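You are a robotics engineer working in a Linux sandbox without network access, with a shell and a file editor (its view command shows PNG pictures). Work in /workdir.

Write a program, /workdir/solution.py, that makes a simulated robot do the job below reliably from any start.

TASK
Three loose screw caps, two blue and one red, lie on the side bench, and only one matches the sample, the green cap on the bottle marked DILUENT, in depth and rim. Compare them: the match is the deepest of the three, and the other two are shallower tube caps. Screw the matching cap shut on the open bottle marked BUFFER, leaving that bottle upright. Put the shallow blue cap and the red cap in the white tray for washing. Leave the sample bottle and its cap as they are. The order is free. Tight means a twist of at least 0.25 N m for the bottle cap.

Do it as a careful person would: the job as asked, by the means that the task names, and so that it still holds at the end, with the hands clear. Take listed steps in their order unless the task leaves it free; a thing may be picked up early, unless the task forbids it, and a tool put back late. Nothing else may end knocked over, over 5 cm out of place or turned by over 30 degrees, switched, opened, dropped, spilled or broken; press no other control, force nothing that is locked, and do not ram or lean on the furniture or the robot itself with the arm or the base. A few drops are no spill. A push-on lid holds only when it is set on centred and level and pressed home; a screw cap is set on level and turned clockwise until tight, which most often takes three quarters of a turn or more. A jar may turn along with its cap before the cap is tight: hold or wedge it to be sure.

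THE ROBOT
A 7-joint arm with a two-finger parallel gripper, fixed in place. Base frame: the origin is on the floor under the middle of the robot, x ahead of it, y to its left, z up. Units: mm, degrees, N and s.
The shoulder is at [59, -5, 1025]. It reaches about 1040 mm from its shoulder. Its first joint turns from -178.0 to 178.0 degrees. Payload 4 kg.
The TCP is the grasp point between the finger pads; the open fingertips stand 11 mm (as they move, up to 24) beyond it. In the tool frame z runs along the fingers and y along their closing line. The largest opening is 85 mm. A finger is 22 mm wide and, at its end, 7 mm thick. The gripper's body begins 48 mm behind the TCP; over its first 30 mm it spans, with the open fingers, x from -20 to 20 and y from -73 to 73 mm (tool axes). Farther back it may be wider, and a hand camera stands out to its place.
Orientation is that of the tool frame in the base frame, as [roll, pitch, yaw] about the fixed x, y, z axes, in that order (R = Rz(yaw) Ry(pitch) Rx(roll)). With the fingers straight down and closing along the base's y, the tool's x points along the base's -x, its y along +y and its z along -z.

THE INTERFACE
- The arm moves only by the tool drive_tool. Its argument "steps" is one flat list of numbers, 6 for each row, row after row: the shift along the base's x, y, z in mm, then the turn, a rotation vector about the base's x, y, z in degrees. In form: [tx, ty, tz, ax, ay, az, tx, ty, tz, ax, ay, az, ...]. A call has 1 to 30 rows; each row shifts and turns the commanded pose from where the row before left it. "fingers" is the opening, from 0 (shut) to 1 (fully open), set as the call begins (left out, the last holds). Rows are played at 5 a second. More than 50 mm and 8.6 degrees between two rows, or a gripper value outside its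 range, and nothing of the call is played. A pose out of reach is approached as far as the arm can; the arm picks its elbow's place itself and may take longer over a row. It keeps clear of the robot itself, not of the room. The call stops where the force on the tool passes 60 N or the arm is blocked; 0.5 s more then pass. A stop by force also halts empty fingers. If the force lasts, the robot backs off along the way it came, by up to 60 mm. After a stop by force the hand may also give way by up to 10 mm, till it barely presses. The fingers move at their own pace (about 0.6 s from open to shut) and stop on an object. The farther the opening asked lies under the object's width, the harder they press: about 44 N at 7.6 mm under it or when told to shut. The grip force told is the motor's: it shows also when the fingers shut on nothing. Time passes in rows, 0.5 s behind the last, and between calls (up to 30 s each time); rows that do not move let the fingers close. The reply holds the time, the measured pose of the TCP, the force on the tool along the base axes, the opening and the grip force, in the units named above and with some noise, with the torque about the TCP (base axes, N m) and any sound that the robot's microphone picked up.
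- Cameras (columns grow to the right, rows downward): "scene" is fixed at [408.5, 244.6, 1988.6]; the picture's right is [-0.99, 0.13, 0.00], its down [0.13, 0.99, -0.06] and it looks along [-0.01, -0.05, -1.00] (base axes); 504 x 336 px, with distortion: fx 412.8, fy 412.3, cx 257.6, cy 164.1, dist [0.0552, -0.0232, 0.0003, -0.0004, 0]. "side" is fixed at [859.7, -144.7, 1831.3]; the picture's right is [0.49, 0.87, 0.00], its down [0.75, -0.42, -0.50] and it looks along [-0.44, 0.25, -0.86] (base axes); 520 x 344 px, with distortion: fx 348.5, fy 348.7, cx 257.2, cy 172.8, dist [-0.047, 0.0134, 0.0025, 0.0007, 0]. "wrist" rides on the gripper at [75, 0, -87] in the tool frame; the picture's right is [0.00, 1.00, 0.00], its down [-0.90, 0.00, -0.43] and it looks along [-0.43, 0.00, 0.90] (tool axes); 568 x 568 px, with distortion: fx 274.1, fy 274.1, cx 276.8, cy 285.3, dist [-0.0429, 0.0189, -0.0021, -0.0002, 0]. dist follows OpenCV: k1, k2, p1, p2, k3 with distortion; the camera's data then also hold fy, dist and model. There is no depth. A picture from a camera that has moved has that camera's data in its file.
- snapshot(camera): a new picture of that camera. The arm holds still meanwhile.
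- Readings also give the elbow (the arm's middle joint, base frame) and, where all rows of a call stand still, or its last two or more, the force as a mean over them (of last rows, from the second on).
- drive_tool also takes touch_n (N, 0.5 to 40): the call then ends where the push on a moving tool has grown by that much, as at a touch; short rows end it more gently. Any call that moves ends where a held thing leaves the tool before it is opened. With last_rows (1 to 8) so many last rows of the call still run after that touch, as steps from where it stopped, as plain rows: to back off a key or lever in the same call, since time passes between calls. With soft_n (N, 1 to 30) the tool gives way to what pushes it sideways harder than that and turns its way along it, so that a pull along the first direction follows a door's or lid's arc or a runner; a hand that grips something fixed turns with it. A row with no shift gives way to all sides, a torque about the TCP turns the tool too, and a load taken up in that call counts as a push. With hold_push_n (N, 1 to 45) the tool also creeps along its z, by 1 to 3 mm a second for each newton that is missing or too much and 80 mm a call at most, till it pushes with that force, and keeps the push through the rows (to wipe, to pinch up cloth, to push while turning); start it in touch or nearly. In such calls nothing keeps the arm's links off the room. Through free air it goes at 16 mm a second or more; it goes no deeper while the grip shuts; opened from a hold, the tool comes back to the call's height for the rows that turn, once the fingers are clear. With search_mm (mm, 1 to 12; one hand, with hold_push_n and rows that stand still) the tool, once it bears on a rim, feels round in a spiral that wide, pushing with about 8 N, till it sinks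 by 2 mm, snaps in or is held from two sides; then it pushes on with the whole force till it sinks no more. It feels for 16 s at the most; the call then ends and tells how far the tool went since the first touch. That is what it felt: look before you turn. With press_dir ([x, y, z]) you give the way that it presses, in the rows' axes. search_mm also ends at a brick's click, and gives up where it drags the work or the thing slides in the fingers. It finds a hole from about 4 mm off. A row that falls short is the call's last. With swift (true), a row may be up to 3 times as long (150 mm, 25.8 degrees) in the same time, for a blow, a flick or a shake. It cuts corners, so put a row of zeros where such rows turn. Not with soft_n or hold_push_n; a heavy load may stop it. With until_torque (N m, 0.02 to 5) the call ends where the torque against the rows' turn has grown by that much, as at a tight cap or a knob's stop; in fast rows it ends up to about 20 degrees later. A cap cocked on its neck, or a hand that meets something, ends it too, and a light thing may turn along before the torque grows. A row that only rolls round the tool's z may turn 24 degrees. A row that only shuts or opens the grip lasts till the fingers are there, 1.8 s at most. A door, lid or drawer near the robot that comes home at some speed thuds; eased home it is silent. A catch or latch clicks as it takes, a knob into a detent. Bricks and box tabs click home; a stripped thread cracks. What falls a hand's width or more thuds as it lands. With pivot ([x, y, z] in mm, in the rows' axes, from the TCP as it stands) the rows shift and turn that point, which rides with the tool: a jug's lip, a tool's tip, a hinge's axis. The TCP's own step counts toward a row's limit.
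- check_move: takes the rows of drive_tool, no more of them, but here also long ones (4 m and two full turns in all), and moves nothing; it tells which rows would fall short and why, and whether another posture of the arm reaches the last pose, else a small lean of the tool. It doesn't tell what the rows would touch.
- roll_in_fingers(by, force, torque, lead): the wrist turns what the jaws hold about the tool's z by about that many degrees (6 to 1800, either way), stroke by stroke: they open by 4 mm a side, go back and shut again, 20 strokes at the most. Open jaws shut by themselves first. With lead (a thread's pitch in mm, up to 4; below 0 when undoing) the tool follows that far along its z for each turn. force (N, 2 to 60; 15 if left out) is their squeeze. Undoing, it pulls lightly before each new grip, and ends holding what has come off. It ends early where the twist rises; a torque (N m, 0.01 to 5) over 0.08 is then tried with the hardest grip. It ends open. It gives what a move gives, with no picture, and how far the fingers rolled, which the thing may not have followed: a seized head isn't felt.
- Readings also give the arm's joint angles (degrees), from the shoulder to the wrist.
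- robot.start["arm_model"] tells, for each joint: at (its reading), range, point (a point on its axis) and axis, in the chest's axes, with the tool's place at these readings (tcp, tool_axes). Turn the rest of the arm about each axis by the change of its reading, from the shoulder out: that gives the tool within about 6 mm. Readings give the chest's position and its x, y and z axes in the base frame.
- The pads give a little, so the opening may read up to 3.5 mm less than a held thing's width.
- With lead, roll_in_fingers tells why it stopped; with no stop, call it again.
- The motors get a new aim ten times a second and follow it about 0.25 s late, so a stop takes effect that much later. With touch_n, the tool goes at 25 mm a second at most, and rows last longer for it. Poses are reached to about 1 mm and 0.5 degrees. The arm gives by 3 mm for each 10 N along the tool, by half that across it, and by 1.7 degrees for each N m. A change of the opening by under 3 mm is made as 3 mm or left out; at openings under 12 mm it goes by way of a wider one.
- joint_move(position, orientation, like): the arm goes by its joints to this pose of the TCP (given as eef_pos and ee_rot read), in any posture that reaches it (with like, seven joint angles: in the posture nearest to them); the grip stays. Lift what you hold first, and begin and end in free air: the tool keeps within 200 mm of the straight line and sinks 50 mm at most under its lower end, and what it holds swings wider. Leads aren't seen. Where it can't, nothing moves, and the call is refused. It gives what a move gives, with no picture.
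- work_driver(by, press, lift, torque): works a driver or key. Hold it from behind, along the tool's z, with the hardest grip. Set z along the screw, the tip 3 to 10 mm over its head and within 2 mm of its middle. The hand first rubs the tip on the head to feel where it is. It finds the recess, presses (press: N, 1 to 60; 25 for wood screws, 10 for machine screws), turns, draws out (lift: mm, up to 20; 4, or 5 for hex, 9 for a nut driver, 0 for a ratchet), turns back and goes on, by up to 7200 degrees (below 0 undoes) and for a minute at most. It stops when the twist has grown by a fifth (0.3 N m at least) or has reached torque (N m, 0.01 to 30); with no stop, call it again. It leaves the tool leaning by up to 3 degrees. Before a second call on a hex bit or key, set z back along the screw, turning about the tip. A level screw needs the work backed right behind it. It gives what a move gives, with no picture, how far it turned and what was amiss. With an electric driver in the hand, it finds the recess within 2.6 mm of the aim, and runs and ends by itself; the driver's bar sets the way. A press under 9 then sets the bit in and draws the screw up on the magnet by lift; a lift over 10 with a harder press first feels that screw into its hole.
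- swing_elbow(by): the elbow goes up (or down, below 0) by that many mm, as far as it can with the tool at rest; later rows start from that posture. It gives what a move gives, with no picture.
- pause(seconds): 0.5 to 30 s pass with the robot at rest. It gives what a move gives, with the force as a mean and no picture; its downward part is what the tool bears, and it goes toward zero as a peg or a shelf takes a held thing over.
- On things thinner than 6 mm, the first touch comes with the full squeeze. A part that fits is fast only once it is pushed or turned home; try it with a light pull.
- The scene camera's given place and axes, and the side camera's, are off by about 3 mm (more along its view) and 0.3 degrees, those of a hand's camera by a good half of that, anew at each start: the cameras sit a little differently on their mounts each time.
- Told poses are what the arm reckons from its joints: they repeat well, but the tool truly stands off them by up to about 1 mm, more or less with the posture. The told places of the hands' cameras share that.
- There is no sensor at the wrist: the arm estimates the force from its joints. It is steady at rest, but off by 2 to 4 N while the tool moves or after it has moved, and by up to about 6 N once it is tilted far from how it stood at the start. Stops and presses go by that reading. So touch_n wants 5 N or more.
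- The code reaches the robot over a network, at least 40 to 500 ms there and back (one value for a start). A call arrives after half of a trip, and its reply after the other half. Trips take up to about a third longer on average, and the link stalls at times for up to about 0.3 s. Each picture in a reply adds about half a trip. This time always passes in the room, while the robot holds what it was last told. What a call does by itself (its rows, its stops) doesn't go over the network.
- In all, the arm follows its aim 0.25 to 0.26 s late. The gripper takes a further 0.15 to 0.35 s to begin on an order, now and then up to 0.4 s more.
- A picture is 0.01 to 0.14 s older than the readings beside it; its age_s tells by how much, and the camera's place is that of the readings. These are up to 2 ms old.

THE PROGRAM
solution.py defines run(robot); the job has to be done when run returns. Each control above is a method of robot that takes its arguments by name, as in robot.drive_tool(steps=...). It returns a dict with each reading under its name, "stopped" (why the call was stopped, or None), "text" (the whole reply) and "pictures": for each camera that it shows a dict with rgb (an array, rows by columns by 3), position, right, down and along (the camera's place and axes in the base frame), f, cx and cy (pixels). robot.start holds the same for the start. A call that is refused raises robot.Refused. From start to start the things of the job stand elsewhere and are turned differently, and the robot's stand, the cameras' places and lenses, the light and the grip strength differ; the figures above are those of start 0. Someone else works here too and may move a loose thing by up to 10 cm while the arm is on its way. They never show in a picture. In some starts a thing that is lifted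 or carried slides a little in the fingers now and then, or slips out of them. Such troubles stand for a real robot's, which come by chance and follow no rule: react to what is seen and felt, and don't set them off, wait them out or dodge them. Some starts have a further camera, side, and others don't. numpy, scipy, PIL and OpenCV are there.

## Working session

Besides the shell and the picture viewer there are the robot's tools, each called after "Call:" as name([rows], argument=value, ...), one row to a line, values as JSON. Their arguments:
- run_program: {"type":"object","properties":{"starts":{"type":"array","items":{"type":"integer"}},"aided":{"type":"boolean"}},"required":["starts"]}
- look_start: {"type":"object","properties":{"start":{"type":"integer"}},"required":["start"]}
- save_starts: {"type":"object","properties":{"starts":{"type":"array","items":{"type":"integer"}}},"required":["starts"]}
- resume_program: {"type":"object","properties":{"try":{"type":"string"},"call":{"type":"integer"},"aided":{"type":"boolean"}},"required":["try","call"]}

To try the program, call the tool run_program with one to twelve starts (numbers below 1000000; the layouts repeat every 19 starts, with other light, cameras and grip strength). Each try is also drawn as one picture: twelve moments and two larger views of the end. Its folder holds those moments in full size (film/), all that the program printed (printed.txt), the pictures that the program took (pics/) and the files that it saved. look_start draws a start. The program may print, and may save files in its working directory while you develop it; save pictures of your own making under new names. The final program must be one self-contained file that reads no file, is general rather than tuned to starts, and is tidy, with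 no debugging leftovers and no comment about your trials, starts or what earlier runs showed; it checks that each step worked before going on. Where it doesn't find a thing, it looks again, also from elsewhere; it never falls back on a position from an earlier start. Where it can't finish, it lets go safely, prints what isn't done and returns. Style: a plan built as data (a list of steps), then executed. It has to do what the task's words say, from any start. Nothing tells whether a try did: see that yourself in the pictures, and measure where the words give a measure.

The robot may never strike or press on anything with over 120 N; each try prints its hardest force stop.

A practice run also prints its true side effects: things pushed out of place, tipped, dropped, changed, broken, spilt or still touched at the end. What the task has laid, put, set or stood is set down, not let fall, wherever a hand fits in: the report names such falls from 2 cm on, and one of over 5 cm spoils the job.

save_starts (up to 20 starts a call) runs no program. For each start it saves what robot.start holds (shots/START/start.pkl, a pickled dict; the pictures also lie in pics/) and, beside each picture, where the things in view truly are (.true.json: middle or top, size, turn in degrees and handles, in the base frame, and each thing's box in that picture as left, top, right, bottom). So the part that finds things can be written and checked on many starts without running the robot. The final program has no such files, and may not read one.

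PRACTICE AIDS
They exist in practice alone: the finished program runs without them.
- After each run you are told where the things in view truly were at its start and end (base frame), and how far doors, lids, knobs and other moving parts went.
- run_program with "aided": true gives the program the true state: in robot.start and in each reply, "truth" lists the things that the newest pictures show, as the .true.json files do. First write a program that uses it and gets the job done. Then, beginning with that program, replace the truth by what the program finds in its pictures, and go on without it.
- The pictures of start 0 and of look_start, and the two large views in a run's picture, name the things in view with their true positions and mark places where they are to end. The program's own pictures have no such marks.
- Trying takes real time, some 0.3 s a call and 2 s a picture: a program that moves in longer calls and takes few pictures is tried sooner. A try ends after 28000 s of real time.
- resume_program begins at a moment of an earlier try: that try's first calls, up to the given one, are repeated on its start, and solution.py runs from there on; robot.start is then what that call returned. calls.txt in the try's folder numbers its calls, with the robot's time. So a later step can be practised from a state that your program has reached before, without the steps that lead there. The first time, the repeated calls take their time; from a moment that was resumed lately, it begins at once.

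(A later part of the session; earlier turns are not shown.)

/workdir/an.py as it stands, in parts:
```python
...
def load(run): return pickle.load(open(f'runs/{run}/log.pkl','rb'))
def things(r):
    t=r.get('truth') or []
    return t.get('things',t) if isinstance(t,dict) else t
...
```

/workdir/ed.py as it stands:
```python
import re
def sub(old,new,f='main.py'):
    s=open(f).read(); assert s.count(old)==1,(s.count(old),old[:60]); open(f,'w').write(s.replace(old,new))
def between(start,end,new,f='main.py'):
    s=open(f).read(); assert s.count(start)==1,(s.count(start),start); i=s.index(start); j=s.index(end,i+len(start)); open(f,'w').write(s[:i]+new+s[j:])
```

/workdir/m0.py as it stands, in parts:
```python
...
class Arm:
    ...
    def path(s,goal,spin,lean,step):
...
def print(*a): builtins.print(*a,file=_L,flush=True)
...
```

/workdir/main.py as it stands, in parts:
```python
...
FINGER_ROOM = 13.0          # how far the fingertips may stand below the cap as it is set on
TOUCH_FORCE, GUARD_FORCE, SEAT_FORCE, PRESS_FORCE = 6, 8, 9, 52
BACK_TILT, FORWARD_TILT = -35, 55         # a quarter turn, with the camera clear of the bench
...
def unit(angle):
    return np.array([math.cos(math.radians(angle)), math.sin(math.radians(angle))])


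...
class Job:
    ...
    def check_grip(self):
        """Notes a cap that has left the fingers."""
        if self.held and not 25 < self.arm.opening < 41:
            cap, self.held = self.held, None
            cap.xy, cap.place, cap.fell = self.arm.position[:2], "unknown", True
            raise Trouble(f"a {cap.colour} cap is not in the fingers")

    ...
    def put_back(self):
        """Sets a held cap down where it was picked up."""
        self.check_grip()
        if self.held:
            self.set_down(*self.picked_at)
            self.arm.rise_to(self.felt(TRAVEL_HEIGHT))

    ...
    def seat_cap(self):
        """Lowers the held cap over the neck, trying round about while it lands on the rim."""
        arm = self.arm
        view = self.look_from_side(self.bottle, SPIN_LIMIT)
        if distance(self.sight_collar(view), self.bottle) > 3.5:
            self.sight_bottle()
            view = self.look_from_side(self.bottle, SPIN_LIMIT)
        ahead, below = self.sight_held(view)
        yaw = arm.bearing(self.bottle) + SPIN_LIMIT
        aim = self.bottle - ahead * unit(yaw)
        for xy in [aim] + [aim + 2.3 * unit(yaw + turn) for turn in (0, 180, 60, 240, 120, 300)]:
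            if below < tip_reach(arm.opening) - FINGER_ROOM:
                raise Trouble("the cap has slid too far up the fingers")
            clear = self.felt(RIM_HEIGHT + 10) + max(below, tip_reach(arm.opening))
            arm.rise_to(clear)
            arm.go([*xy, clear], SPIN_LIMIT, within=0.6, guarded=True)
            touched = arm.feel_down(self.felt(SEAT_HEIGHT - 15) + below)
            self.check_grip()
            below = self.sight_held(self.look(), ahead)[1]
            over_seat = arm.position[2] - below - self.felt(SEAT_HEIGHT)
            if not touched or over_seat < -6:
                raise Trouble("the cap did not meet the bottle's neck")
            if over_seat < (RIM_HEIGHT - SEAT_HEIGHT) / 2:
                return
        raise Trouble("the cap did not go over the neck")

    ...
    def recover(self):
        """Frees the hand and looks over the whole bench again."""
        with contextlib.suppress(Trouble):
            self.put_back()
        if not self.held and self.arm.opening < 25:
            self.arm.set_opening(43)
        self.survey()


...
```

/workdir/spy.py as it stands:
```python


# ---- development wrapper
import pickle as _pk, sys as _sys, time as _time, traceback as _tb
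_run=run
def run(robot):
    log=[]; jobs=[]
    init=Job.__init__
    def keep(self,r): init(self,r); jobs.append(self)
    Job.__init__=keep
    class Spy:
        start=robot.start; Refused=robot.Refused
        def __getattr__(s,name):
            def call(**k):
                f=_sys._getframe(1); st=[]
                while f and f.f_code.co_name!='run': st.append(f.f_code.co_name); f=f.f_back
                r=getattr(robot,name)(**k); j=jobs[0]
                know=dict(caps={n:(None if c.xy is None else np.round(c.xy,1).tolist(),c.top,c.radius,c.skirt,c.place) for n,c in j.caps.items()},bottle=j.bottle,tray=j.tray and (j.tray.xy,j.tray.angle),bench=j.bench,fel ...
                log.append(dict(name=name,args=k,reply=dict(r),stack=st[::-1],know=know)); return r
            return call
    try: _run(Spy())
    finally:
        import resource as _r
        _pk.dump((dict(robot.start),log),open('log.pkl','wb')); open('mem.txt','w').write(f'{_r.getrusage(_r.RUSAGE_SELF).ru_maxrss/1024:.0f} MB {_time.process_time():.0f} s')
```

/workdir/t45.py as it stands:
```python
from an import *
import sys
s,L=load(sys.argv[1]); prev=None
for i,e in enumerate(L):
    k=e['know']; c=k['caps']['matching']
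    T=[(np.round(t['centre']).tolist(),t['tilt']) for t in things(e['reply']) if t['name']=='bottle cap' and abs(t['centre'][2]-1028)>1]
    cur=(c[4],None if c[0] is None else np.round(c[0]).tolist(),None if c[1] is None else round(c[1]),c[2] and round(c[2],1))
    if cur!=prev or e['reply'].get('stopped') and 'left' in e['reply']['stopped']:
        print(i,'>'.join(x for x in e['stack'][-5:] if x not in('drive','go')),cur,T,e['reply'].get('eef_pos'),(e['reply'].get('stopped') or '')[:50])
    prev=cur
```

```bash
cd /workdir && python3 - <<'E'
from ed import *
sub('''        aim = self.bottle - ahead * unit(yaw)
        for xy in [aim] + [aim + 2.3 * unit(yaw + turn) for turn in (0, 180, 60, 240, 120, 300)]:
''','''        aim = self.bottle - (ahead + HIDDEN_RIM) * unit(yaw)
        for xy in [aim + radius * unit(yaw + turn) for radius, turn in SEAT_SEARCH]:
''')
sub('''TOUCH_FORCE, GUARD_FORCE,''','''HIDDEN_RIM = 0.6            # a held cap sits this much farther ahead than its blurred edges show
SEAT_SEARCH = [(radius, turn) for radius, step in ((0, 360), (1.7, 60), (3.2, 36)) for turn in range(0, 360, step)]
TOUCH_FORCE, GUARD_FORCE,''')
s=open('main.py').read().replace('HIDDEN_RIM','HELD_BIAS').replace('HELD_BIAS = 0.6            # a held cap sits this much farther ahead than its blurred edges show','HELD_BIAS = 0.6             # a held cap sits this much farther ahead than it looks'); open('main.py','w').write(s)
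sub("if self.held and not 25 < self.arm.opening < 41:","if self.held and not 29 < self.arm.opening < 41:")
sub('''        with contextlib.suppress(Trouble):
            self.put_back()
''','''        for action in (self.put_back, self.check_grip):
            with contextlib.suppress(Trouble):
                action()
''')
E
python3 t45.py 043_start60 >/dev/null; python3 an.py 043_start60 80 95 | cut -c1-150; sed -n '/def rocking_place/,/return xy, spin/p' main.py
```

```text
80 act>pick_up>travel>go [593.6, 43.8, 1084.3] [179.8, 0.3, -5.5] F[0.3, 1.0, 1.2] Mz0.09 w43.3 
81 act>pick_up>set_opening [593.2, 43.7, 1084.5] [179.9, -0.1, -5.1] F[0.5, 0.4, 1.8] Mz0.03 w51.9 
82 act>pick_up>look B[331.0, 236.0, 966.0] y114.0 t0 C[481.0, 184.0, 908.0] t0 rel 111.0
83 act>pick_up>go [593.5, 43.3, 991.0] [179.9, 0.0, -5.6] F[0.7, 0.5, 2.2] Mz0.06 w51.9 
84 act>pick_up>look B[331.0, 236.0, 966.0] y114.0 t0 C[481.0, 184.0, 908.0] t0 rel 111.0
85 act>pick_up>go [593.6, 43.4, 948.5] [179.9, 0.1, -5.1] F[1.4, 0.5, 3.1] Mz0.25 w51.9 
86 act>pick_up>go [593.9, 43.0, 929.3] [179.9, 0.0, -5.6] F[1.4, 0.3, 1.1] Mz0.21 w51.9 
87 act>pick_up>feel_down [594.1, 42.8, 920.2] [180.0, 0.1, -5.6] F[0.6, 1.2, 3.4] Mz0.01 w51.9 STOP
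88 act>pick_up>feel_down [594.1, 42.8, 920.2] [180.0, 0.0, -5.6] F[0.4, 1.2, 3.4] Mz-0.05 w51.9 STOP
89 act>pick_up>go [593.6, 43.8, 925.9] [179.9, 0.0, -5.6] F[1.2, 1.0, 2.8] Mz0.02 w51.9 
90 act>pick_up>set_opening [593.5, 43.7, 925.6] [179.9, 0.0, -5.2] F[1.3, 0.9, 2.8] Mz0.04 w36.0 
91 act>pick_up>rise_to>go [593.4, 43.5, 1084.9] [-179.6, -0.2, -5.2] F[2.1, 1.1, 0.9] Mz0.14 w36.0 
92 recover>put_back>set_down>travel>go [593.5, 43.6, 1084.4] [-179.8, 0.3, -5.2] F[1.5, 1.2, 1.9] Mz0.13 w36.0 
93 recover>put_back>set_down>go [593.8, 43.7, 937.2] [179.7, 0.0, -5.2] F[0.0, 0.9, -0.8] Mz0.03 w36.0 
94 recover>put_back>set_down>feel_down [593.8, 44.2, 925.6] [179.8, 0.0, -5.7] F[-1.2, -0.3, -0.3] Mz0.05 w36.0 STOP
95 recover>put_back>set_down>feel_down [593.8, 44.2, 925.6] [179.8, 0.0, -5.7] F[-0.9, -0.2, -0.2] Mz0.06 w36.0 STOP
    def rocking_place(self):
        """A place and a spin at which the hand has room to tilt far to both sides."""
        arm, options = self.arm, []
        for xy in self.bench_places(400, UPRIGHT_REACH):
            obstacles, point = self.obstacles(xy)[::2], np.array([*xy, self.bench + 25])
            for spin in range(-120, 121, 15):
                if all(arm.bends(point, tilt, spin) for tilt in (BACK_TILT - 6, FORWARD_TILT + 6)):
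                    room = max(hand_crowding(obstacles, point, arm.bearing(xy) + spin, CAP_OPENING, tilt)
                               for tilt in np.linspace(BACK_TILT, FORWARD_TILT, 4))
                    options.append((room + 0.001 * distance(xy, arm.position), xy, spin))
        room, xy, spin = min(options, key=lambda option: option[0], default=(math.inf, None, None))
        if room > 3:
            raise Trouble("there is no room to turn the cap over")
        return xy, spin
```

```bash
cd /workdir && cp main.py main_v6.py && cat main.py spy.py > solution.py
```

```text
(no output)
```

Call:
run_program(starts=[76,77,78,79,80,81,82,83])

```text
start 76: the program ran to its end; ended at 407 s after 228 calls; force stops 0; side effects: none; picture: runs/045_start76/film.png
truly, at the start (base frame, mm): buffer bottle middle [428.0, 267.0, 966.0], turned -29.0 degrees; tall tube cap middle [629.0, 78.0, 906.0], turned -135.0 degrees; reagent reservoir middle [298.0, 442.0, 921.0], turned -30.0 degrees; tall tube cap middle [629.0, 191.0, 906.0], turned -135.0 degrees; diluent bottle middle [729.0, -43.0, 966.0], turned -31.0 degrees; bottle cap middle [729.0, -43.0, 1028.0], turned -31.0 degrees; bottle cap middle [516.0, 219.0, 908.0], turned -135.0 degrees
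truly, at the end (base frame, mm): buffer bottle middle [430.0, 269.0, 966.0], turned -113.0 degrees; tall tube cap middle [321.0, 429.0, 910.0], turned -176.0 degrees; reagent reservoir middle [298.0, 442.0, 921.0], turned -30.0 degrees; tall tube cap middle [276.0, 454.0, 910.0], turned -34.0 degrees; diluent bottle middle [729.0, -43.0, 966.0], turned -31.0 degrees; bottle cap middle [729.0, -43.0, 1028.0], turned -31.0 degrees
truly, parts that move: stirrer plate stir dial turns from 0 (shut) to 180 (open) degrees: 0 at the start, 0 to 0 on the way, 0 at the end; stirrer plate heat dial turns from 270 (shut) to 0 (open) degrees: 270 at the start, 270 to 270 on the way, 270 at the end; bench cleaner bottle trigger turns from 0 (shut) to 20 (open) degrees: -0 at the start, -0 to -0 on the way, -0 at the end; lab balance tare button slides from 0 (shut) to 2 (open) mm: -0 at the start, -0 to -0 on the way, -0 at the end
The cap took a twist of about 0.40 N m.
Done.

start 77: the program ran to its end; ended at 461 s after 227 calls; force stops 0; side effects: none; picture: runs/045_start77/film.png
truly, at the start (base frame, mm): buffer bottle middle [385.0, 332.0, 966.0], turned 111.0 degrees; tall tube cap middle [559.0, 149.0, 906.0], turned -135.0 degrees; reagent reservoir middle [275.0, 507.0, 921.0], turned 62.0 degrees; tall tube cap middle [559.0, 262.0, 906.0], turned -135.0 degrees; diluent bottle middle [665.0, 119.0, 966.0], turned 33.0 degrees; sponge middle [120.0, 615.0, 916.0]; tall tube middle [392.0, 583.0, 959.0], turned -135.0 degrees; bottle cap middle [445.0, 290.0, 908.0], turned -135.0 degrees; tall tube middle [315.0, 661.0, 959.0], turned -135.0 degrees; tall tube stand middle [353.0, 622.0, 925.0], turned -135.0 degrees
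truly, at the end (base frame, mm): buffer bottle middle [386.0, 329.0, 966.0], turned 26.0 degrees; tall tube cap middle [264.0, 486.0, 910.0], turned -100.0 degrees; reagent reservoir middle [275.0, 507.0, 921.0], turned 62.0 degrees; tall tube cap middle [285.0, 528.0, 910.0], turned -144.0 degrees; diluent bottle middle [665.0, 119.0, 966.0], turned 33.0 degrees; bottle cap middle [665.0, 119.0, 1028.0], turned 33.0 degrees; lab balance tare button middle [927.0, 22.0, 961.0], slid to -0.0 (shut 0.0, open 2.0)
truly, parts that move: stirrer plate heat dial turns from 270 (shut) to 0 (open) degrees: 270 at the start, 270 to 270 on the way, 270 at the end; stirrer plate stir dial turns from 0 (shut) to 180 (open) degrees: 0 at the start, 0 to 0 on the way, 0 at the end; lab balance tare button slides from 0 (shut) to 2 (open) mm: -0 at the start, -0 to -0 on the way, -0 at the end; bench cleaner bottle trigger turns from 0 (shut) to 20 (open) degrees: -0 at the start, -0 to -0 on the way, -0 at the end
The cap took a twist of about 0.35 N m.
Done.

start 78: the program ran to its end; ended at 443 s after 224 calls; force stops 0; side effects: none; picture: runs/045_start78/film.png
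truly, at the start (base frame, mm): buffer bottle middle [407.0, 141.0, 966.0], turned -108.0 degrees; tall tube cap middle [594.0, -28.0, 906.0], turned -135.0 degrees; reagent reservoir middle [319.0, 326.0, 921.0], turned 132.0 degrees; tall tube cap middle [594.0, 85.0, 906.0], turned -135.0 degrees; diluent bottle middle [681.0, -59.0, 966.0], turned -101.0 degrees; bottle cap middle [681.0, -59.0, 1028.0], turned -101.0 degrees; bottle cap middle [481.0, 113.0, 908.0], turned -135.0 degrees
truly, at the end (base frame, mm): buffer bottle middle [407.0, 140.0, 966.0], turned 168.0 degrees; tall tube cap middle [303.0, 342.0, 910.0], turned -27.0 degrees; reagent reservoir middle [319.0, 326.0, 921.0], turned 132.0 degrees; tall tube cap middle [335.0, 306.0, 910.0], turned -48.0 degrees; diluent bottle middle [681.0, -59.0, 966.0], turned -101.0 degrees; bottle cap middle [681.0, -59.0, 1028.0], turned -101.0 degrees
truly, parts that move: stirrer plate stir dial turns from 0 (shut) to 180 (open) degrees: 0 at the start, 0 to 0 on the way, 0 at the end; stirrer plate heat dial turns from 270 (shut) to 0 (open) degrees: 270 at the start, 270 to 270 on the way, 270 at the end; bench cleaner bottle trigger turns from 0 (shut) to 20 (open) degrees: -0 at the start, -0 to -0 on the way, -0 at the end; lab balance tare button slides from 0 (shut) to 2 (open) mm: -0 at the start, -0 to -0 on the way, -0 at the end
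The cap took a twist of about 0.44 N m.
Done.

start 79: the program ran to its end; ended at 425 s after 221 calls; force stops 0; side effects: none; picture: runs/045_start79/film.png
truly, at the start (base frame, mm): buffer bottle middle [331.0, 236.0, 966.0], turned 114.0 degrees; tall tube cap middle [594.0, 43.0, 906.0], turned -135.0 degrees; reagent reservoir middle [298.0, 445.0, 921.0], turned -41.0 degrees; tall tube cap middle [594.0, 156.0, 906.0], turned -135.0 degrees; diluent bottle middle [533.0, 108.0, 966.0], turned -5.0 degrees; sponge middle [155.0, 509.0, 916.0]; tall tube middle [428.0, 477.0, 959.0], turned -135.0 degrees; tall tube middle [350.0, 555.0, 959.0], turned -135.0 degrees; tall tube stand middle [389.0, 516.0, 925.0], turned -135.0 degrees; bottle cap middle [481.0, 184.0, 908.0], turned -135.0 degrees; bench cleaner bottle middle [233.0, 686.0, 1012.0], turned -65.0 degrees; stirrer plate heat dial middle [550.0, 289.0, 950.0], turned to 270.0 degrees (shut 270.0, open 0.0); bottle cap middle [533.0, 108.0, 1028.0], turned -5.0 degrees
truly, at the end (base frame, mm): buffer bottle middle [330.0, 237.0, 966.0], turned 30.0 degrees; tall tube cap middle [314.0, 428.0, 910.0], turned 8.0 degrees; reagent reservoir middle [298.0, 445.0, 921.0], turned -41.0 degrees; tall tube cap middle [279.0, 459.0, 910.0], turned -72.0 degrees; diluent bottle middle [533.0, 108.0, 966.0], turned -5.0 degrees; bottle cap middle [533.0, 108.0, 1028.0], turned -5.0 degrees; stirrer plate stir dial middle [614.0, 225.0, 950.0], turned to 0.0 degrees (shut 0.0, open 180.0)
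truly, parts that move: stirrer plate heat dial turns from 270 (shut) to 0 (open) degrees: 270 at the start, 270 to 270 on the way, 270 at the end; stirrer plate stir dial turns from 0 (shut) to 180 (open) degrees: 0 at the start, 0 to 0 on the way, 0 at the end; bench cleaner bottle trigger turns from 0 (shut) to 20 (open) degrees: -0 at the start, -0 to -0 on the way, -0 at the end; lab balance tare button slides from 0 (shut) to 2 (open) mm: -0 at the start, -0 to -0 on the way, -0 at the end
The cap took a twist of about 0.30 N m.
Done.

start 80: the program ran to its end; ended at 507 s after 261 calls; force stops 0; side effects: none; picture: runs/045_start80/film.png
truly, at the start (base frame, mm): buffer bottle middle [555.0, 449.0, 966.0], turned 104.0 degrees; tall tube cap middle [629.0, 78.0, 906.0], turned -135.0 degrees; reagent reservoir middle [289.0, 363.0, 921.0], turned -113.0 degrees; tall tube cap middle [629.0, 191.0, 906.0], turned -135.0 degrees; diluent bottle middle [958.0, 253.0, 966.0], turned 154.0 degrees; bottle cap middle [516.0, 219.0, 908.0], turned -135.0 degrees; stirrer plate stir dial middle [649.0, 261.0, 950.0], turned to 0.0 degrees (shut 0.0, open 180.0); stirrer plate heat dial middle [586.0, 324.0, 950.0], turned to 270.0 degrees (shut 270.0, open 0.0)
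truly, at the end (base frame, mm): buffer bottle middle [556.0, 448.0, 966.0], turned 19.0 degrees; tall tube cap middle [280.0, 341.0, 910.0], turned -76.0 degrees; reagent reservoir middle [289.0, 363.0, 921.0], turned -113.0 degrees; tall tube cap middle [299.0, 384.0, 910.0], turned -117.0 degrees; diluent bottle middle [958.0, 253.0, 966.0], turned 154.0 degrees
truly, parts that move: stirrer plate stir dial turns from 0 (shut) to 180 (open) degrees: 0 at the start, 0 to 0 on the way, 0 at the end; stirrer plate heat dial turns from 270 (shut) to 0 (open) degrees: 270 at the start, 270 to 270 on the way, 270 at the end; bench cleaner bottle trigger turns from 0 (shut) to 20 (open) degrees: -0 at the start, -0 to -0 on the way, -0 at the end; lab balance tare button slides from 0 (shut) to 2 (open) mm: -0 at the start, -0 to -0 on the way, -0 at the end
The cap took a twist of about 0.25 N m.
Done.

start 81: the program ran to its end; ended at 438 s after 229 calls; force stops 0; side effects: none; picture: runs/045_start81/film.png
truly, at the start (base frame, mm): buffer bottle middle [558.0, 301.0, 966.0], turned 18.0 degrees; tall tube cap middle [700.0, 78.0, 906.0], turned -135.0 degrees; reagent reservoir middle [437.0, 414.0, 921.0], turned -170.0 degrees; tall tube cap middle [700.0, 191.0, 906.0], turned -135.0 degrees; diluent bottle middle [858.0, 86.0, 966.0], turned -104.0 degrees; bottle cap middle [587.0, 219.0, 908.0], turned -135.0 degrees
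truly, at the end (base frame, mm): buffer bottle middle [561.0, 295.0, 966.0], turned -67.0 degrees; tall tube cap middle [416.0, 409.0, 910.0], turned -133.0 degrees; reagent reservoir middle [437.0, 415.0, 921.0], turned -170.0 degrees; tall tube cap middle [463.0, 416.0, 910.0], turned 162.0 degrees; diluent bottle middle [858.0, 86.0, 966.0], turned -104.0 degrees; bottle cap middle [858.0, 86.0, 1028.0], turned -104.0 degrees
truly, parts that move: stirrer plate stir dial turns from 0 (shut) to 180 (open) degrees: 0 at the start, 0 to 0 on the way, 0 at the end; stirrer plate heat dial turns from 270 (shut) to 0 (open) degrees: 270 at the start, 270 to 270 on the way, 270 at the end; bench cleaner bottle trigger turns from 0 (shut) to 20 (open) degrees: -0 at the start, -0 to -0 on the way, -0 at the end; lab balance tare button slides from 0 (shut) to 2 (open) mm: -0 at the start, -0 to -0 on the way, -0 at the end
The cap took a twist of about 0.41 N m.
Done.

start 82: the program ran to its end; ended at 535 s after 258 calls; force stops 0; side effects: none; picture: runs/045_start82/film.png
truly, at the start (base frame, mm): buffer bottle middle [591.0, 508.0, 966.0], turned -147.0 degrees; tall tube cap middle [665.0, 113.0, 906.0], turned -135.0 degrees; reagent reservoir middle [347.0, 527.0, 921.0], turned -150.0 degrees; tall tube cap middle [665.0, 226.0, 906.0], turned -135.0 degrees; diluent bottle middle [963.0, 246.0, 966.0], turned 16.0 degrees; sponge middle [226.0, 580.0, 916.0]; tall tube middle [421.0, 626.0, 959.0], turned -135.0 degrees
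truly, at the end (base frame, mm): buffer bottle middle [589.0, 508.0, 966.0], turned 126.0 degrees; tall tube cap middle [328.0, 515.0, 910.0], turned -116.0 degrees; reagent reservoir middle [347.0, 527.0, 921.0], turned -150.0 degrees; tall tube cap middle [370.0, 539.0, 910.0], turned -15.0 degrees; diluent bottle middle [963.0, 246.0, 966.0], turned 16.0 degrees
truly, parts that move: stirrer plate heat dial turns from 270 (shut) to 0 (open) degrees: 270 at the start, 270 to 270 on the way, 270 at the end; stirrer plate stir dial turns from 0 (shut) to 180 (open) degrees: 0 at the start, 0 to 0 on the way, 0 at the end; bench cleaner bottle trigger turns from 0 (shut) to 20 (open) degrees: -0 at the start, -0 to -0 on the way, -0 at the end; lab balance tare button slides from 0 (shut) to 2 (open) mm: -0 at the start, -0 to -0 on the way, -0 at the end
The cap took a twist of about 0.29 N m.
Done.

start 83: the program ran to its end; ended at 616 s after 276 calls; force stops 0; side effects: none; picture: runs/045_start83/film.png
truly, at the start (base frame, mm): buffer bottle middle [517.0, 431.0, 966.0], turned 125.0 degrees; tall tube cap middle [559.0, 7.0, 906.0], turned -135.0 degrees; reagent reservoir middle [204.0, 277.0, 921.0], turned -60.0 degrees; tall tube cap middle [559.0, 120.0, 906.0], turned -135.0 degrees; diluent bottle middle [862.0, 186.0, 966.0], turned -153.0 degrees; sponge middle [120.0, 474.0, 916.0]; tall tube middle [315.0, 520.0, 959.0], turned -135.0 degrees; bench cleaner bottle middle [198.0, 651.0, 1012.0], turned -65.0 degrees; tall tube middle [392.0, 442.0, 959.0], turned -135.0 degrees; tall tube stand middle [353.0, 481.0, 925.0], turned -135.0 degrees; bench cloth middle [-28.0, 647.0, 901.0], its own corners [[-32.0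, 791.0, 901.0], [-169.0, 648.0, 901.0], [-26.0, 511.0, 901.0], [111.0, 653.0, 901.0]], 100% lying open
truly, at the end (base frame, mm): buffer bottle middle [517.0, 432.0, 966.0], turned 41.0 degrees; tall tube cap middle [192.0, 298.0, 910.0], turned -15.0 degrees; reagent reservoir middle [204.0, 277.0, 921.0], turned -60.0 degrees; tall tube cap middle [217.0, 258.0, 910.0], turned -57.0 degrees; diluent bottle middle [862.0, 186.0, 966.0], turned -153.0 degrees
truly, parts that move: stirrer plate heat dial turns from 270 (shut) to 0 (open) degrees: 270 at the start, 270 to 270 on the way, 270 at the end; stirrer plate stir dial turns from 0 (shut) to 180 (open) degrees: 0 at the start, 0 to 0 on the way, 0 at the end; lab balance tare button slides from 0 (shut) to 2 (open) mm: -0 at the start, -0 to -0 on the way, -0 at the end; bench cleaner bottle trigger turns from 0 (shut) to 20 (open) degrees: -0 at the start, -0 to -0 on the way, -0 at the end
The cap took a twist of about 0.40 N m.
Done.
```

```bash
cd /workdir && cat > t51.py <<'E'
from an import *
import os,re
R=[]
for run in sorted(os.listdir('runs')):
    if not os.path.exists(f'runs/{run}/log.pkl') or run[:3]<'030': continue
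    s,L=load(run)
    tw=[i for i,e in enumerate(L) if 'twist' in e['stack']]
    if len(tw)<16: continue
    idle=[L[i]['reply']['moment'][2] for i in tw[:8]]; act=[L[i]['reply']['moment'][2] for i in tw[8:16]]; F=[L[i]['reply']['ft_force'][2] for i in tw[8:16]]
    rel=[]
    if things(L[0]['reply']):
        def r(i):
            T=things(L[i]['reply']); b=[t for t in T if t['name']=='buffer bottle']
            if not b: return None
            b=b[0]; c=min((t for t in T if t['name']=='bottle cap'),key=lambda t:np.linalg.norm(np.array(t['centre'])-b['centre'])); return (c['yaw']-b['yaw']),c['centre'][2]
        seat=[i for i,e in enumerate(L) if 'run_down' in e['stack']]
        a=r(seat[1]); rel=[(a[0]-r(i)[0])%360 for i in (tw[7],tw[10],tw[12],tw[15])]
    print(run,'idle',np.round(idle,2),'act',np.round(act,2),f'F {np.mean(F):.0f} -> {np.mean(act[2:])-np.mean(idle[2:]):.2f}',rel)
    R.append((np.mean(idle[2:]),np.mean(act[2:]),np.std(idle[2:]),np.std(act[2:])))
R=np.array(R); print(R.mean(0),R.std(0),(R[:,1]-R[:,0]).mean(),(R[:,1]-R[:,0]).std())
E
python3 t51.py
```

```text
030_start38 idle [ 0.1  -0.04 -0.12 -0.07 -0.12 -0.01 -0.02 -0.05] act [ 0.03 -0.02  0.09 -0.13 -0.01 -0.06  0.    0.  ] F 50 -> 0.05 [358.0, 25.0, 42.0, 69.0]
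030_start39 idle [ 0.16  0.17  0.03  0.04 -0.02 -0.05  0.01  0.01] act [0.31 0.58 0.42 0.52 0.35 0.39 0.31 0.44] F 51 -> 0.40 [247.0, 262.0, 263.0, 263.0]
030_start56 idle [0.21 0.11 0.24 0.16 0.15 0.19 0.27 0.23] act [0.5  0.72 0.56 0.57 0.45 0.62 0.62 0.63] F 52 -> 0.37 [243.0, 263.0, 263.0, 263.0]
034_start65 idle [-0.01  0.17 -0.03 -0.09 -0.05 -0.05 -0.07 -0.01] act [0.25 0.26 0.32 0.25 0.3  0.35 0.31 0.33] F 52 -> 0.36 [244.0, 261.0, 262.0, 263.0]
034_start68 idle [ 0.02  0.   -0.02 -0.05  0.03 -0.04  0.03  0.08] act [0.22 0.37 0.45 0.3  0.36 0.35 0.37 0.36] F 52 -> 0.36 [247.0, 263.0, 263.0, 263.0]
034_start71 idle [-0.14 -0.15 -0.12 -0.21 -0.1  -0.1  -0.07 -0.25] act [0.11 0.17 0.14 0.22 0.29 0.2  0.3  0.26] F 52 -> 0.38 [243.0, 263.0, 263.0, 263.0]
034_start74 idle [ 0.01  0.02  0.06 -0.01 -0.09 -0.09 -0.11 -0.05] act [0.35 0.4  0.5  0.32 0.62 0.36 0.32 0.5 ] F 52 -> 0.48 [243.0, 262.0, 263.0, 263.0]
035_start18 idle [-0.12 -0.08 -0.15 -0.31 -0.27 -0.06 -0.01  0.  ] act [0.06 0.03 0.08 0.43 0.28 0.26 0.24 0.31] F 51 -> 0.40 [233.0, 258.0, 263.0, 263.0]
035_start37 idle [-0.1  -0.05 -0.03  0.02  0.   -0.01  0.12  0.11] act [0.4  0.48 0.34 0.31 0.38 0.27 0.57 0.43] F 50 -> 0.35 [245.0, 260.0, 262.0, 263.0]
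035_start68 idle [ 0.   -0.01  0.03 -0.1   0.04  0.06  0.01 -0.05] act [0.23 0.31 0.36 0.35 0.39 0.27 0.48 0.51] F 52 -> 0.40 [247.0, 262.0, 264.0, 264.0]
035_start75 idle [0.15 0.26 0.   0.05 0.07 0.2  0.07 0.05] act [0.18 0.5  0.49 0.43 0.37 0.54 0.54 0.39] F 51 -> 0.39 [244.0, 261.0, 263.0, 263.0]
036_start57 idle [ 0.01 -0.09  0.08  0.07  0.14 -0.03  0.02  0.04] act [0.27 0.31 0.23 0.41 0.5  0.34 0.33 0.31] F 52 -> 0.30 []
036_start59 idle [ 0.12 -0.04  0.06 -0.01  0.04 -0.03  0.04 -0.07] act [0.28 0.29 0.21 0.37 0.43 0.33 0.36 0.31] F 51 -> 0.33 []
036_start60 idle [ 0.08  0.09  0.1   0.   -0.04  0.1   0.06 -0.05] act [0.32 0.54 0.34 0.32 0.33 0.3  0.34 0.37] F 51 -> 0.30 []
036_start61 idle [ 0.05  0.03  0.06  0.11 -0.08  0.03  0.06  0.03] act [0.2  0.28 0.32 0.3  0.47 0.34 0.37 0.31] F 51 -> 0.32 []
036_start62 idle [ 0.13  0.17  0.14  0.1   0.11 -0.04 -0.05  0.01] act [0.36 0.43 0.42 0.41 0.41 0.51 0.33 0.4 ] F 51 -> 0.37 []
036_start64 idle [-0.04 -0.05 -0.08  0.16 -0.09  0.02  0.02  0.1 ] act [0.27 0.46 0.38 0.33 0.41 0.38 0.37 0.4 ] F 51 -> 0.36 []
038_start58 idle [0.09 0.16 0.11 0.07 0.07 0.09 0.01 0.  ] act [0.33 0.49 0.57 0.43 0.46 0.4  0.51 0.54] F 52 -> 0.43 []
038_start63 idle [ 0.08  0.04 -0.03  0.05  0.1  -0.1   0.21  0.22] act [0.33 0.36 0.44 0.53 0.43 0.54 0.37 0.53] F 51 -> 0.40 []
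038_start66 idle [ 0.12  0.02  0.11  0.03  0.01  0.07  0.04 -0.02] act [0.23 0.38 0.44 0.29 0.45 0.47 0.51 0.38] F 52 -> 0.38 []
038_start67 idle [-0.07 -0.09 -0.13 -0.01 -0.05 -0.05 -0.05  0.02] act [0.12 0.23 0.25 0.25 0.25 0.37 0.29 0.23] F 52 -> 0.32 []
038_start69 idle [0.09 0.1  0.07 0.08 0.02 0.09 0.11 0.04] act [0.15 0.24 0.36 0.34 0.34 0.34 0.4  0.44] F 52 -> 0.30 []
038_start70 idle [0.14 0.13 0.15 0.15 0.12 0.15 0.17 0.13] act [0.19 0.29 0.57 0.54 0.43 0.48 0.46 0.42] F 52 -> 0.34 []
038_start72 idle [-0.09 -0.08  0.04  0.   -0.05 -0.2  -0.1  -0.06] act [0.19 0.13 0.24 0.33 0.27 0.32 0.4  0.27] F 52 -> 0.37 []
038_start73 idle [ 0.12  0.02  0.02  0.13 -0.05  0.01  0.    0.  ] act [0.31 0.33 0.4  0.36 0.33 0.42 0.3  0.38] F 52 -> 0.35 []
039_start57 idle [-0.09 -0.05 -0.01  0.03 -0.03  0.02 -0.13 -0.03] act [-0.06  0.17  0.39  0.23  0.27  0.28  0.36  0.41] F 51 -> 0.35 [240.0, 262.0, 263.0, 264.0]
039_start60 idle [ 0.09  0.17 -0.06  0.14  0.06  0.09  0.04 -0.1 ] act [0.21 0.39 0.51 0.53 0.43 0.27 0.49 0.37] F 52 -> 0.41 [246.0, 261.0, 262.0, 262.0]
040_start57 idle [-0.13 -0.01  0.01  0.   -0.07 -0.16  0.09  0.  ] act [0.15 0.3  0.3  0.36 0.28 0.39 0.39 0.38] F 51 -> 0.37 [246.0, 261.0, 263.0, 262.0]
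040_start60 idle [ 0.1   0.2   0.07 -0.04  0.06  0.16 -0.09  0.  ] act [0.14 0.28 0.22 0.38 0.45 0.42 0.37 0.42] F 51 -> 0.35 [247.0, 261.0, 261.0, 262.0]
041_start58 idle [0.05 0.12 0.05 0.04 0.05 0.24 0.17 0.1 ] act [0.39 0.35 0.45 0.42 0.49 0.42 0.44 0.35] F 51 -> 0.32 [246.0, 262.0, 264.0, 264.0]
041_start59 idle [ 0.03  0.06  0.01 -0.03 -0.08 -0.04 -0.06  0.01] act [0.13 0.13 0.31 0.42 0.3  0.36 0.47 0.25] F 52 -> 0.38 [244.0, 262.0, 264.0, 264.0]
041_start60 idle [ 0.05  0.07  0.12  0.01 -0.03  0.07  0.11  0.08] act [0.28 0.37 0.19 0.33 0.33 0.54 0.67 0.56] F 51 -> 0.38 [245.0, 261.0, 262.0, 263.0]
041_start63 idle [ 0.2   0.07  0.04  0.12  0.11 -0.09  0.13  0.16] act [0.33 0.39 0.45 0.41 0.39 0.36 0.49 0.34] F 51 -> 0.33 [242.0, 261.0, 261.0, 262.0]
043_start57 idle [-0.09 -0.22 -0.08  0.17 -0.1   0.09  0.05 -0.04] act [-0.03  0.33  0.23  0.23  0.35  0.4   0.28  0.32] F 51 -> 0.29 [245.0, 261.0, 262.0, 263.0]
043_start60 idle [-0.07  0.12  0.1   0.03  0.07  0.09  0.09  0.14] act [0.35 0.29 0.49 0.45 0.54 0.37 0.31 0.52] F 50 -> 0.36 [244.0, 261.0, 261.0, 263.0]
043_start64 idle [ 0.04  0.18 -0.06  0.02  0.06 -0.02  0.07  0.14] act [0.18 0.37 0.49 0.2  0.39 0.26 0.28 0.26] F 51 -> 0.28 [245.0, 261.0, 262.0, 263.0]
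043_start67 idle [ 0.01 -0.07 -0.08 -0.03 -0.1  -0.09 -0.14 -0.03] act [0.12 0.2  0.29 0.32 0.24 0.18 0.24 0.3 ] F 51 -> 0.34 [246.0, 262.0, 263.0, 264.0]
043_start70 idle [ 0.07 -0.01  0.09  0.14  0.09  0.02  0.12  0.1 ] act [0.2  0.26 0.36 0.42 0.36 0.48 0.48 0.23] F 51 -> 0.30 [247.0, 263.0, 262.0, 263.0]
045_start76 idle [ 0.04  0.07  0.04 -0.04 -0.09  0.11 -0.13 -0.08] act [0.2  0.48 0.21 0.36 0.47 0.37 0.26 0.53] F 51 -> 0.40 []
045_start77 idle [0.05 0.14 0.04 0.18 0.2  0.24 0.16 0.03] act [0.26 0.48 0.48 0.53 0.44 0.52 0.46 0.53] F 51 -> 0.35 []
045_start78 idle [-0.19 -0.15 -0.13 -0.15 -0.03 -0.1  -0.07 -0.02] act [0.19 0.13 0.32 0.53 0.21 0.36 0.32 0.4 ] F 52 -> 0.44 []
045_start79 idle [0.26 0.32 0.11 0.15 0.2  0.16 0.22 0.27] act [0.27 0.6  0.51 0.53 0.56 0.45 0.37 0.51] F 51 -> 0.30 []
045_start80 idle [ 0.25  0.18 -0.07  0.15  0.07  0.03  0.06  0.01] act [0.18 0.41 0.3  0.33 0.28 0.25 0.3  0.31] F 52 -> 0.25 []
045_start81 idle [ 0.02  0.1  -0.06 -0.01 -0.05  0.    0.06 -0.02] act [0.33 0.29 0.43 0.42 0.33 0.45 0.28 0.5 ] F 52 -> 0.41 []
045_start82 idle [0.02 0.12 0.13 0.1  0.15 0.08 0.   0.09] act [0.24 0.44 0.42 0.41 0.32 0.44 0.25 0.48] F 51 -> 0.29 []
045_start83 idle [-0.04  0.03 -0.01  0.14 -0.12 -0.07 -0.09 -0.01] act [0.23 0.37 0.29 0.44 0.39 0.31 0.41 0.37] F 51 -> 0.40 []
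[0.02282609 0.3723913  0.05918458 0.06616269] [0.07288058 0.09043417 0.02258825 0.02668995] 0.3495652173913043 0.06423785321241063
```

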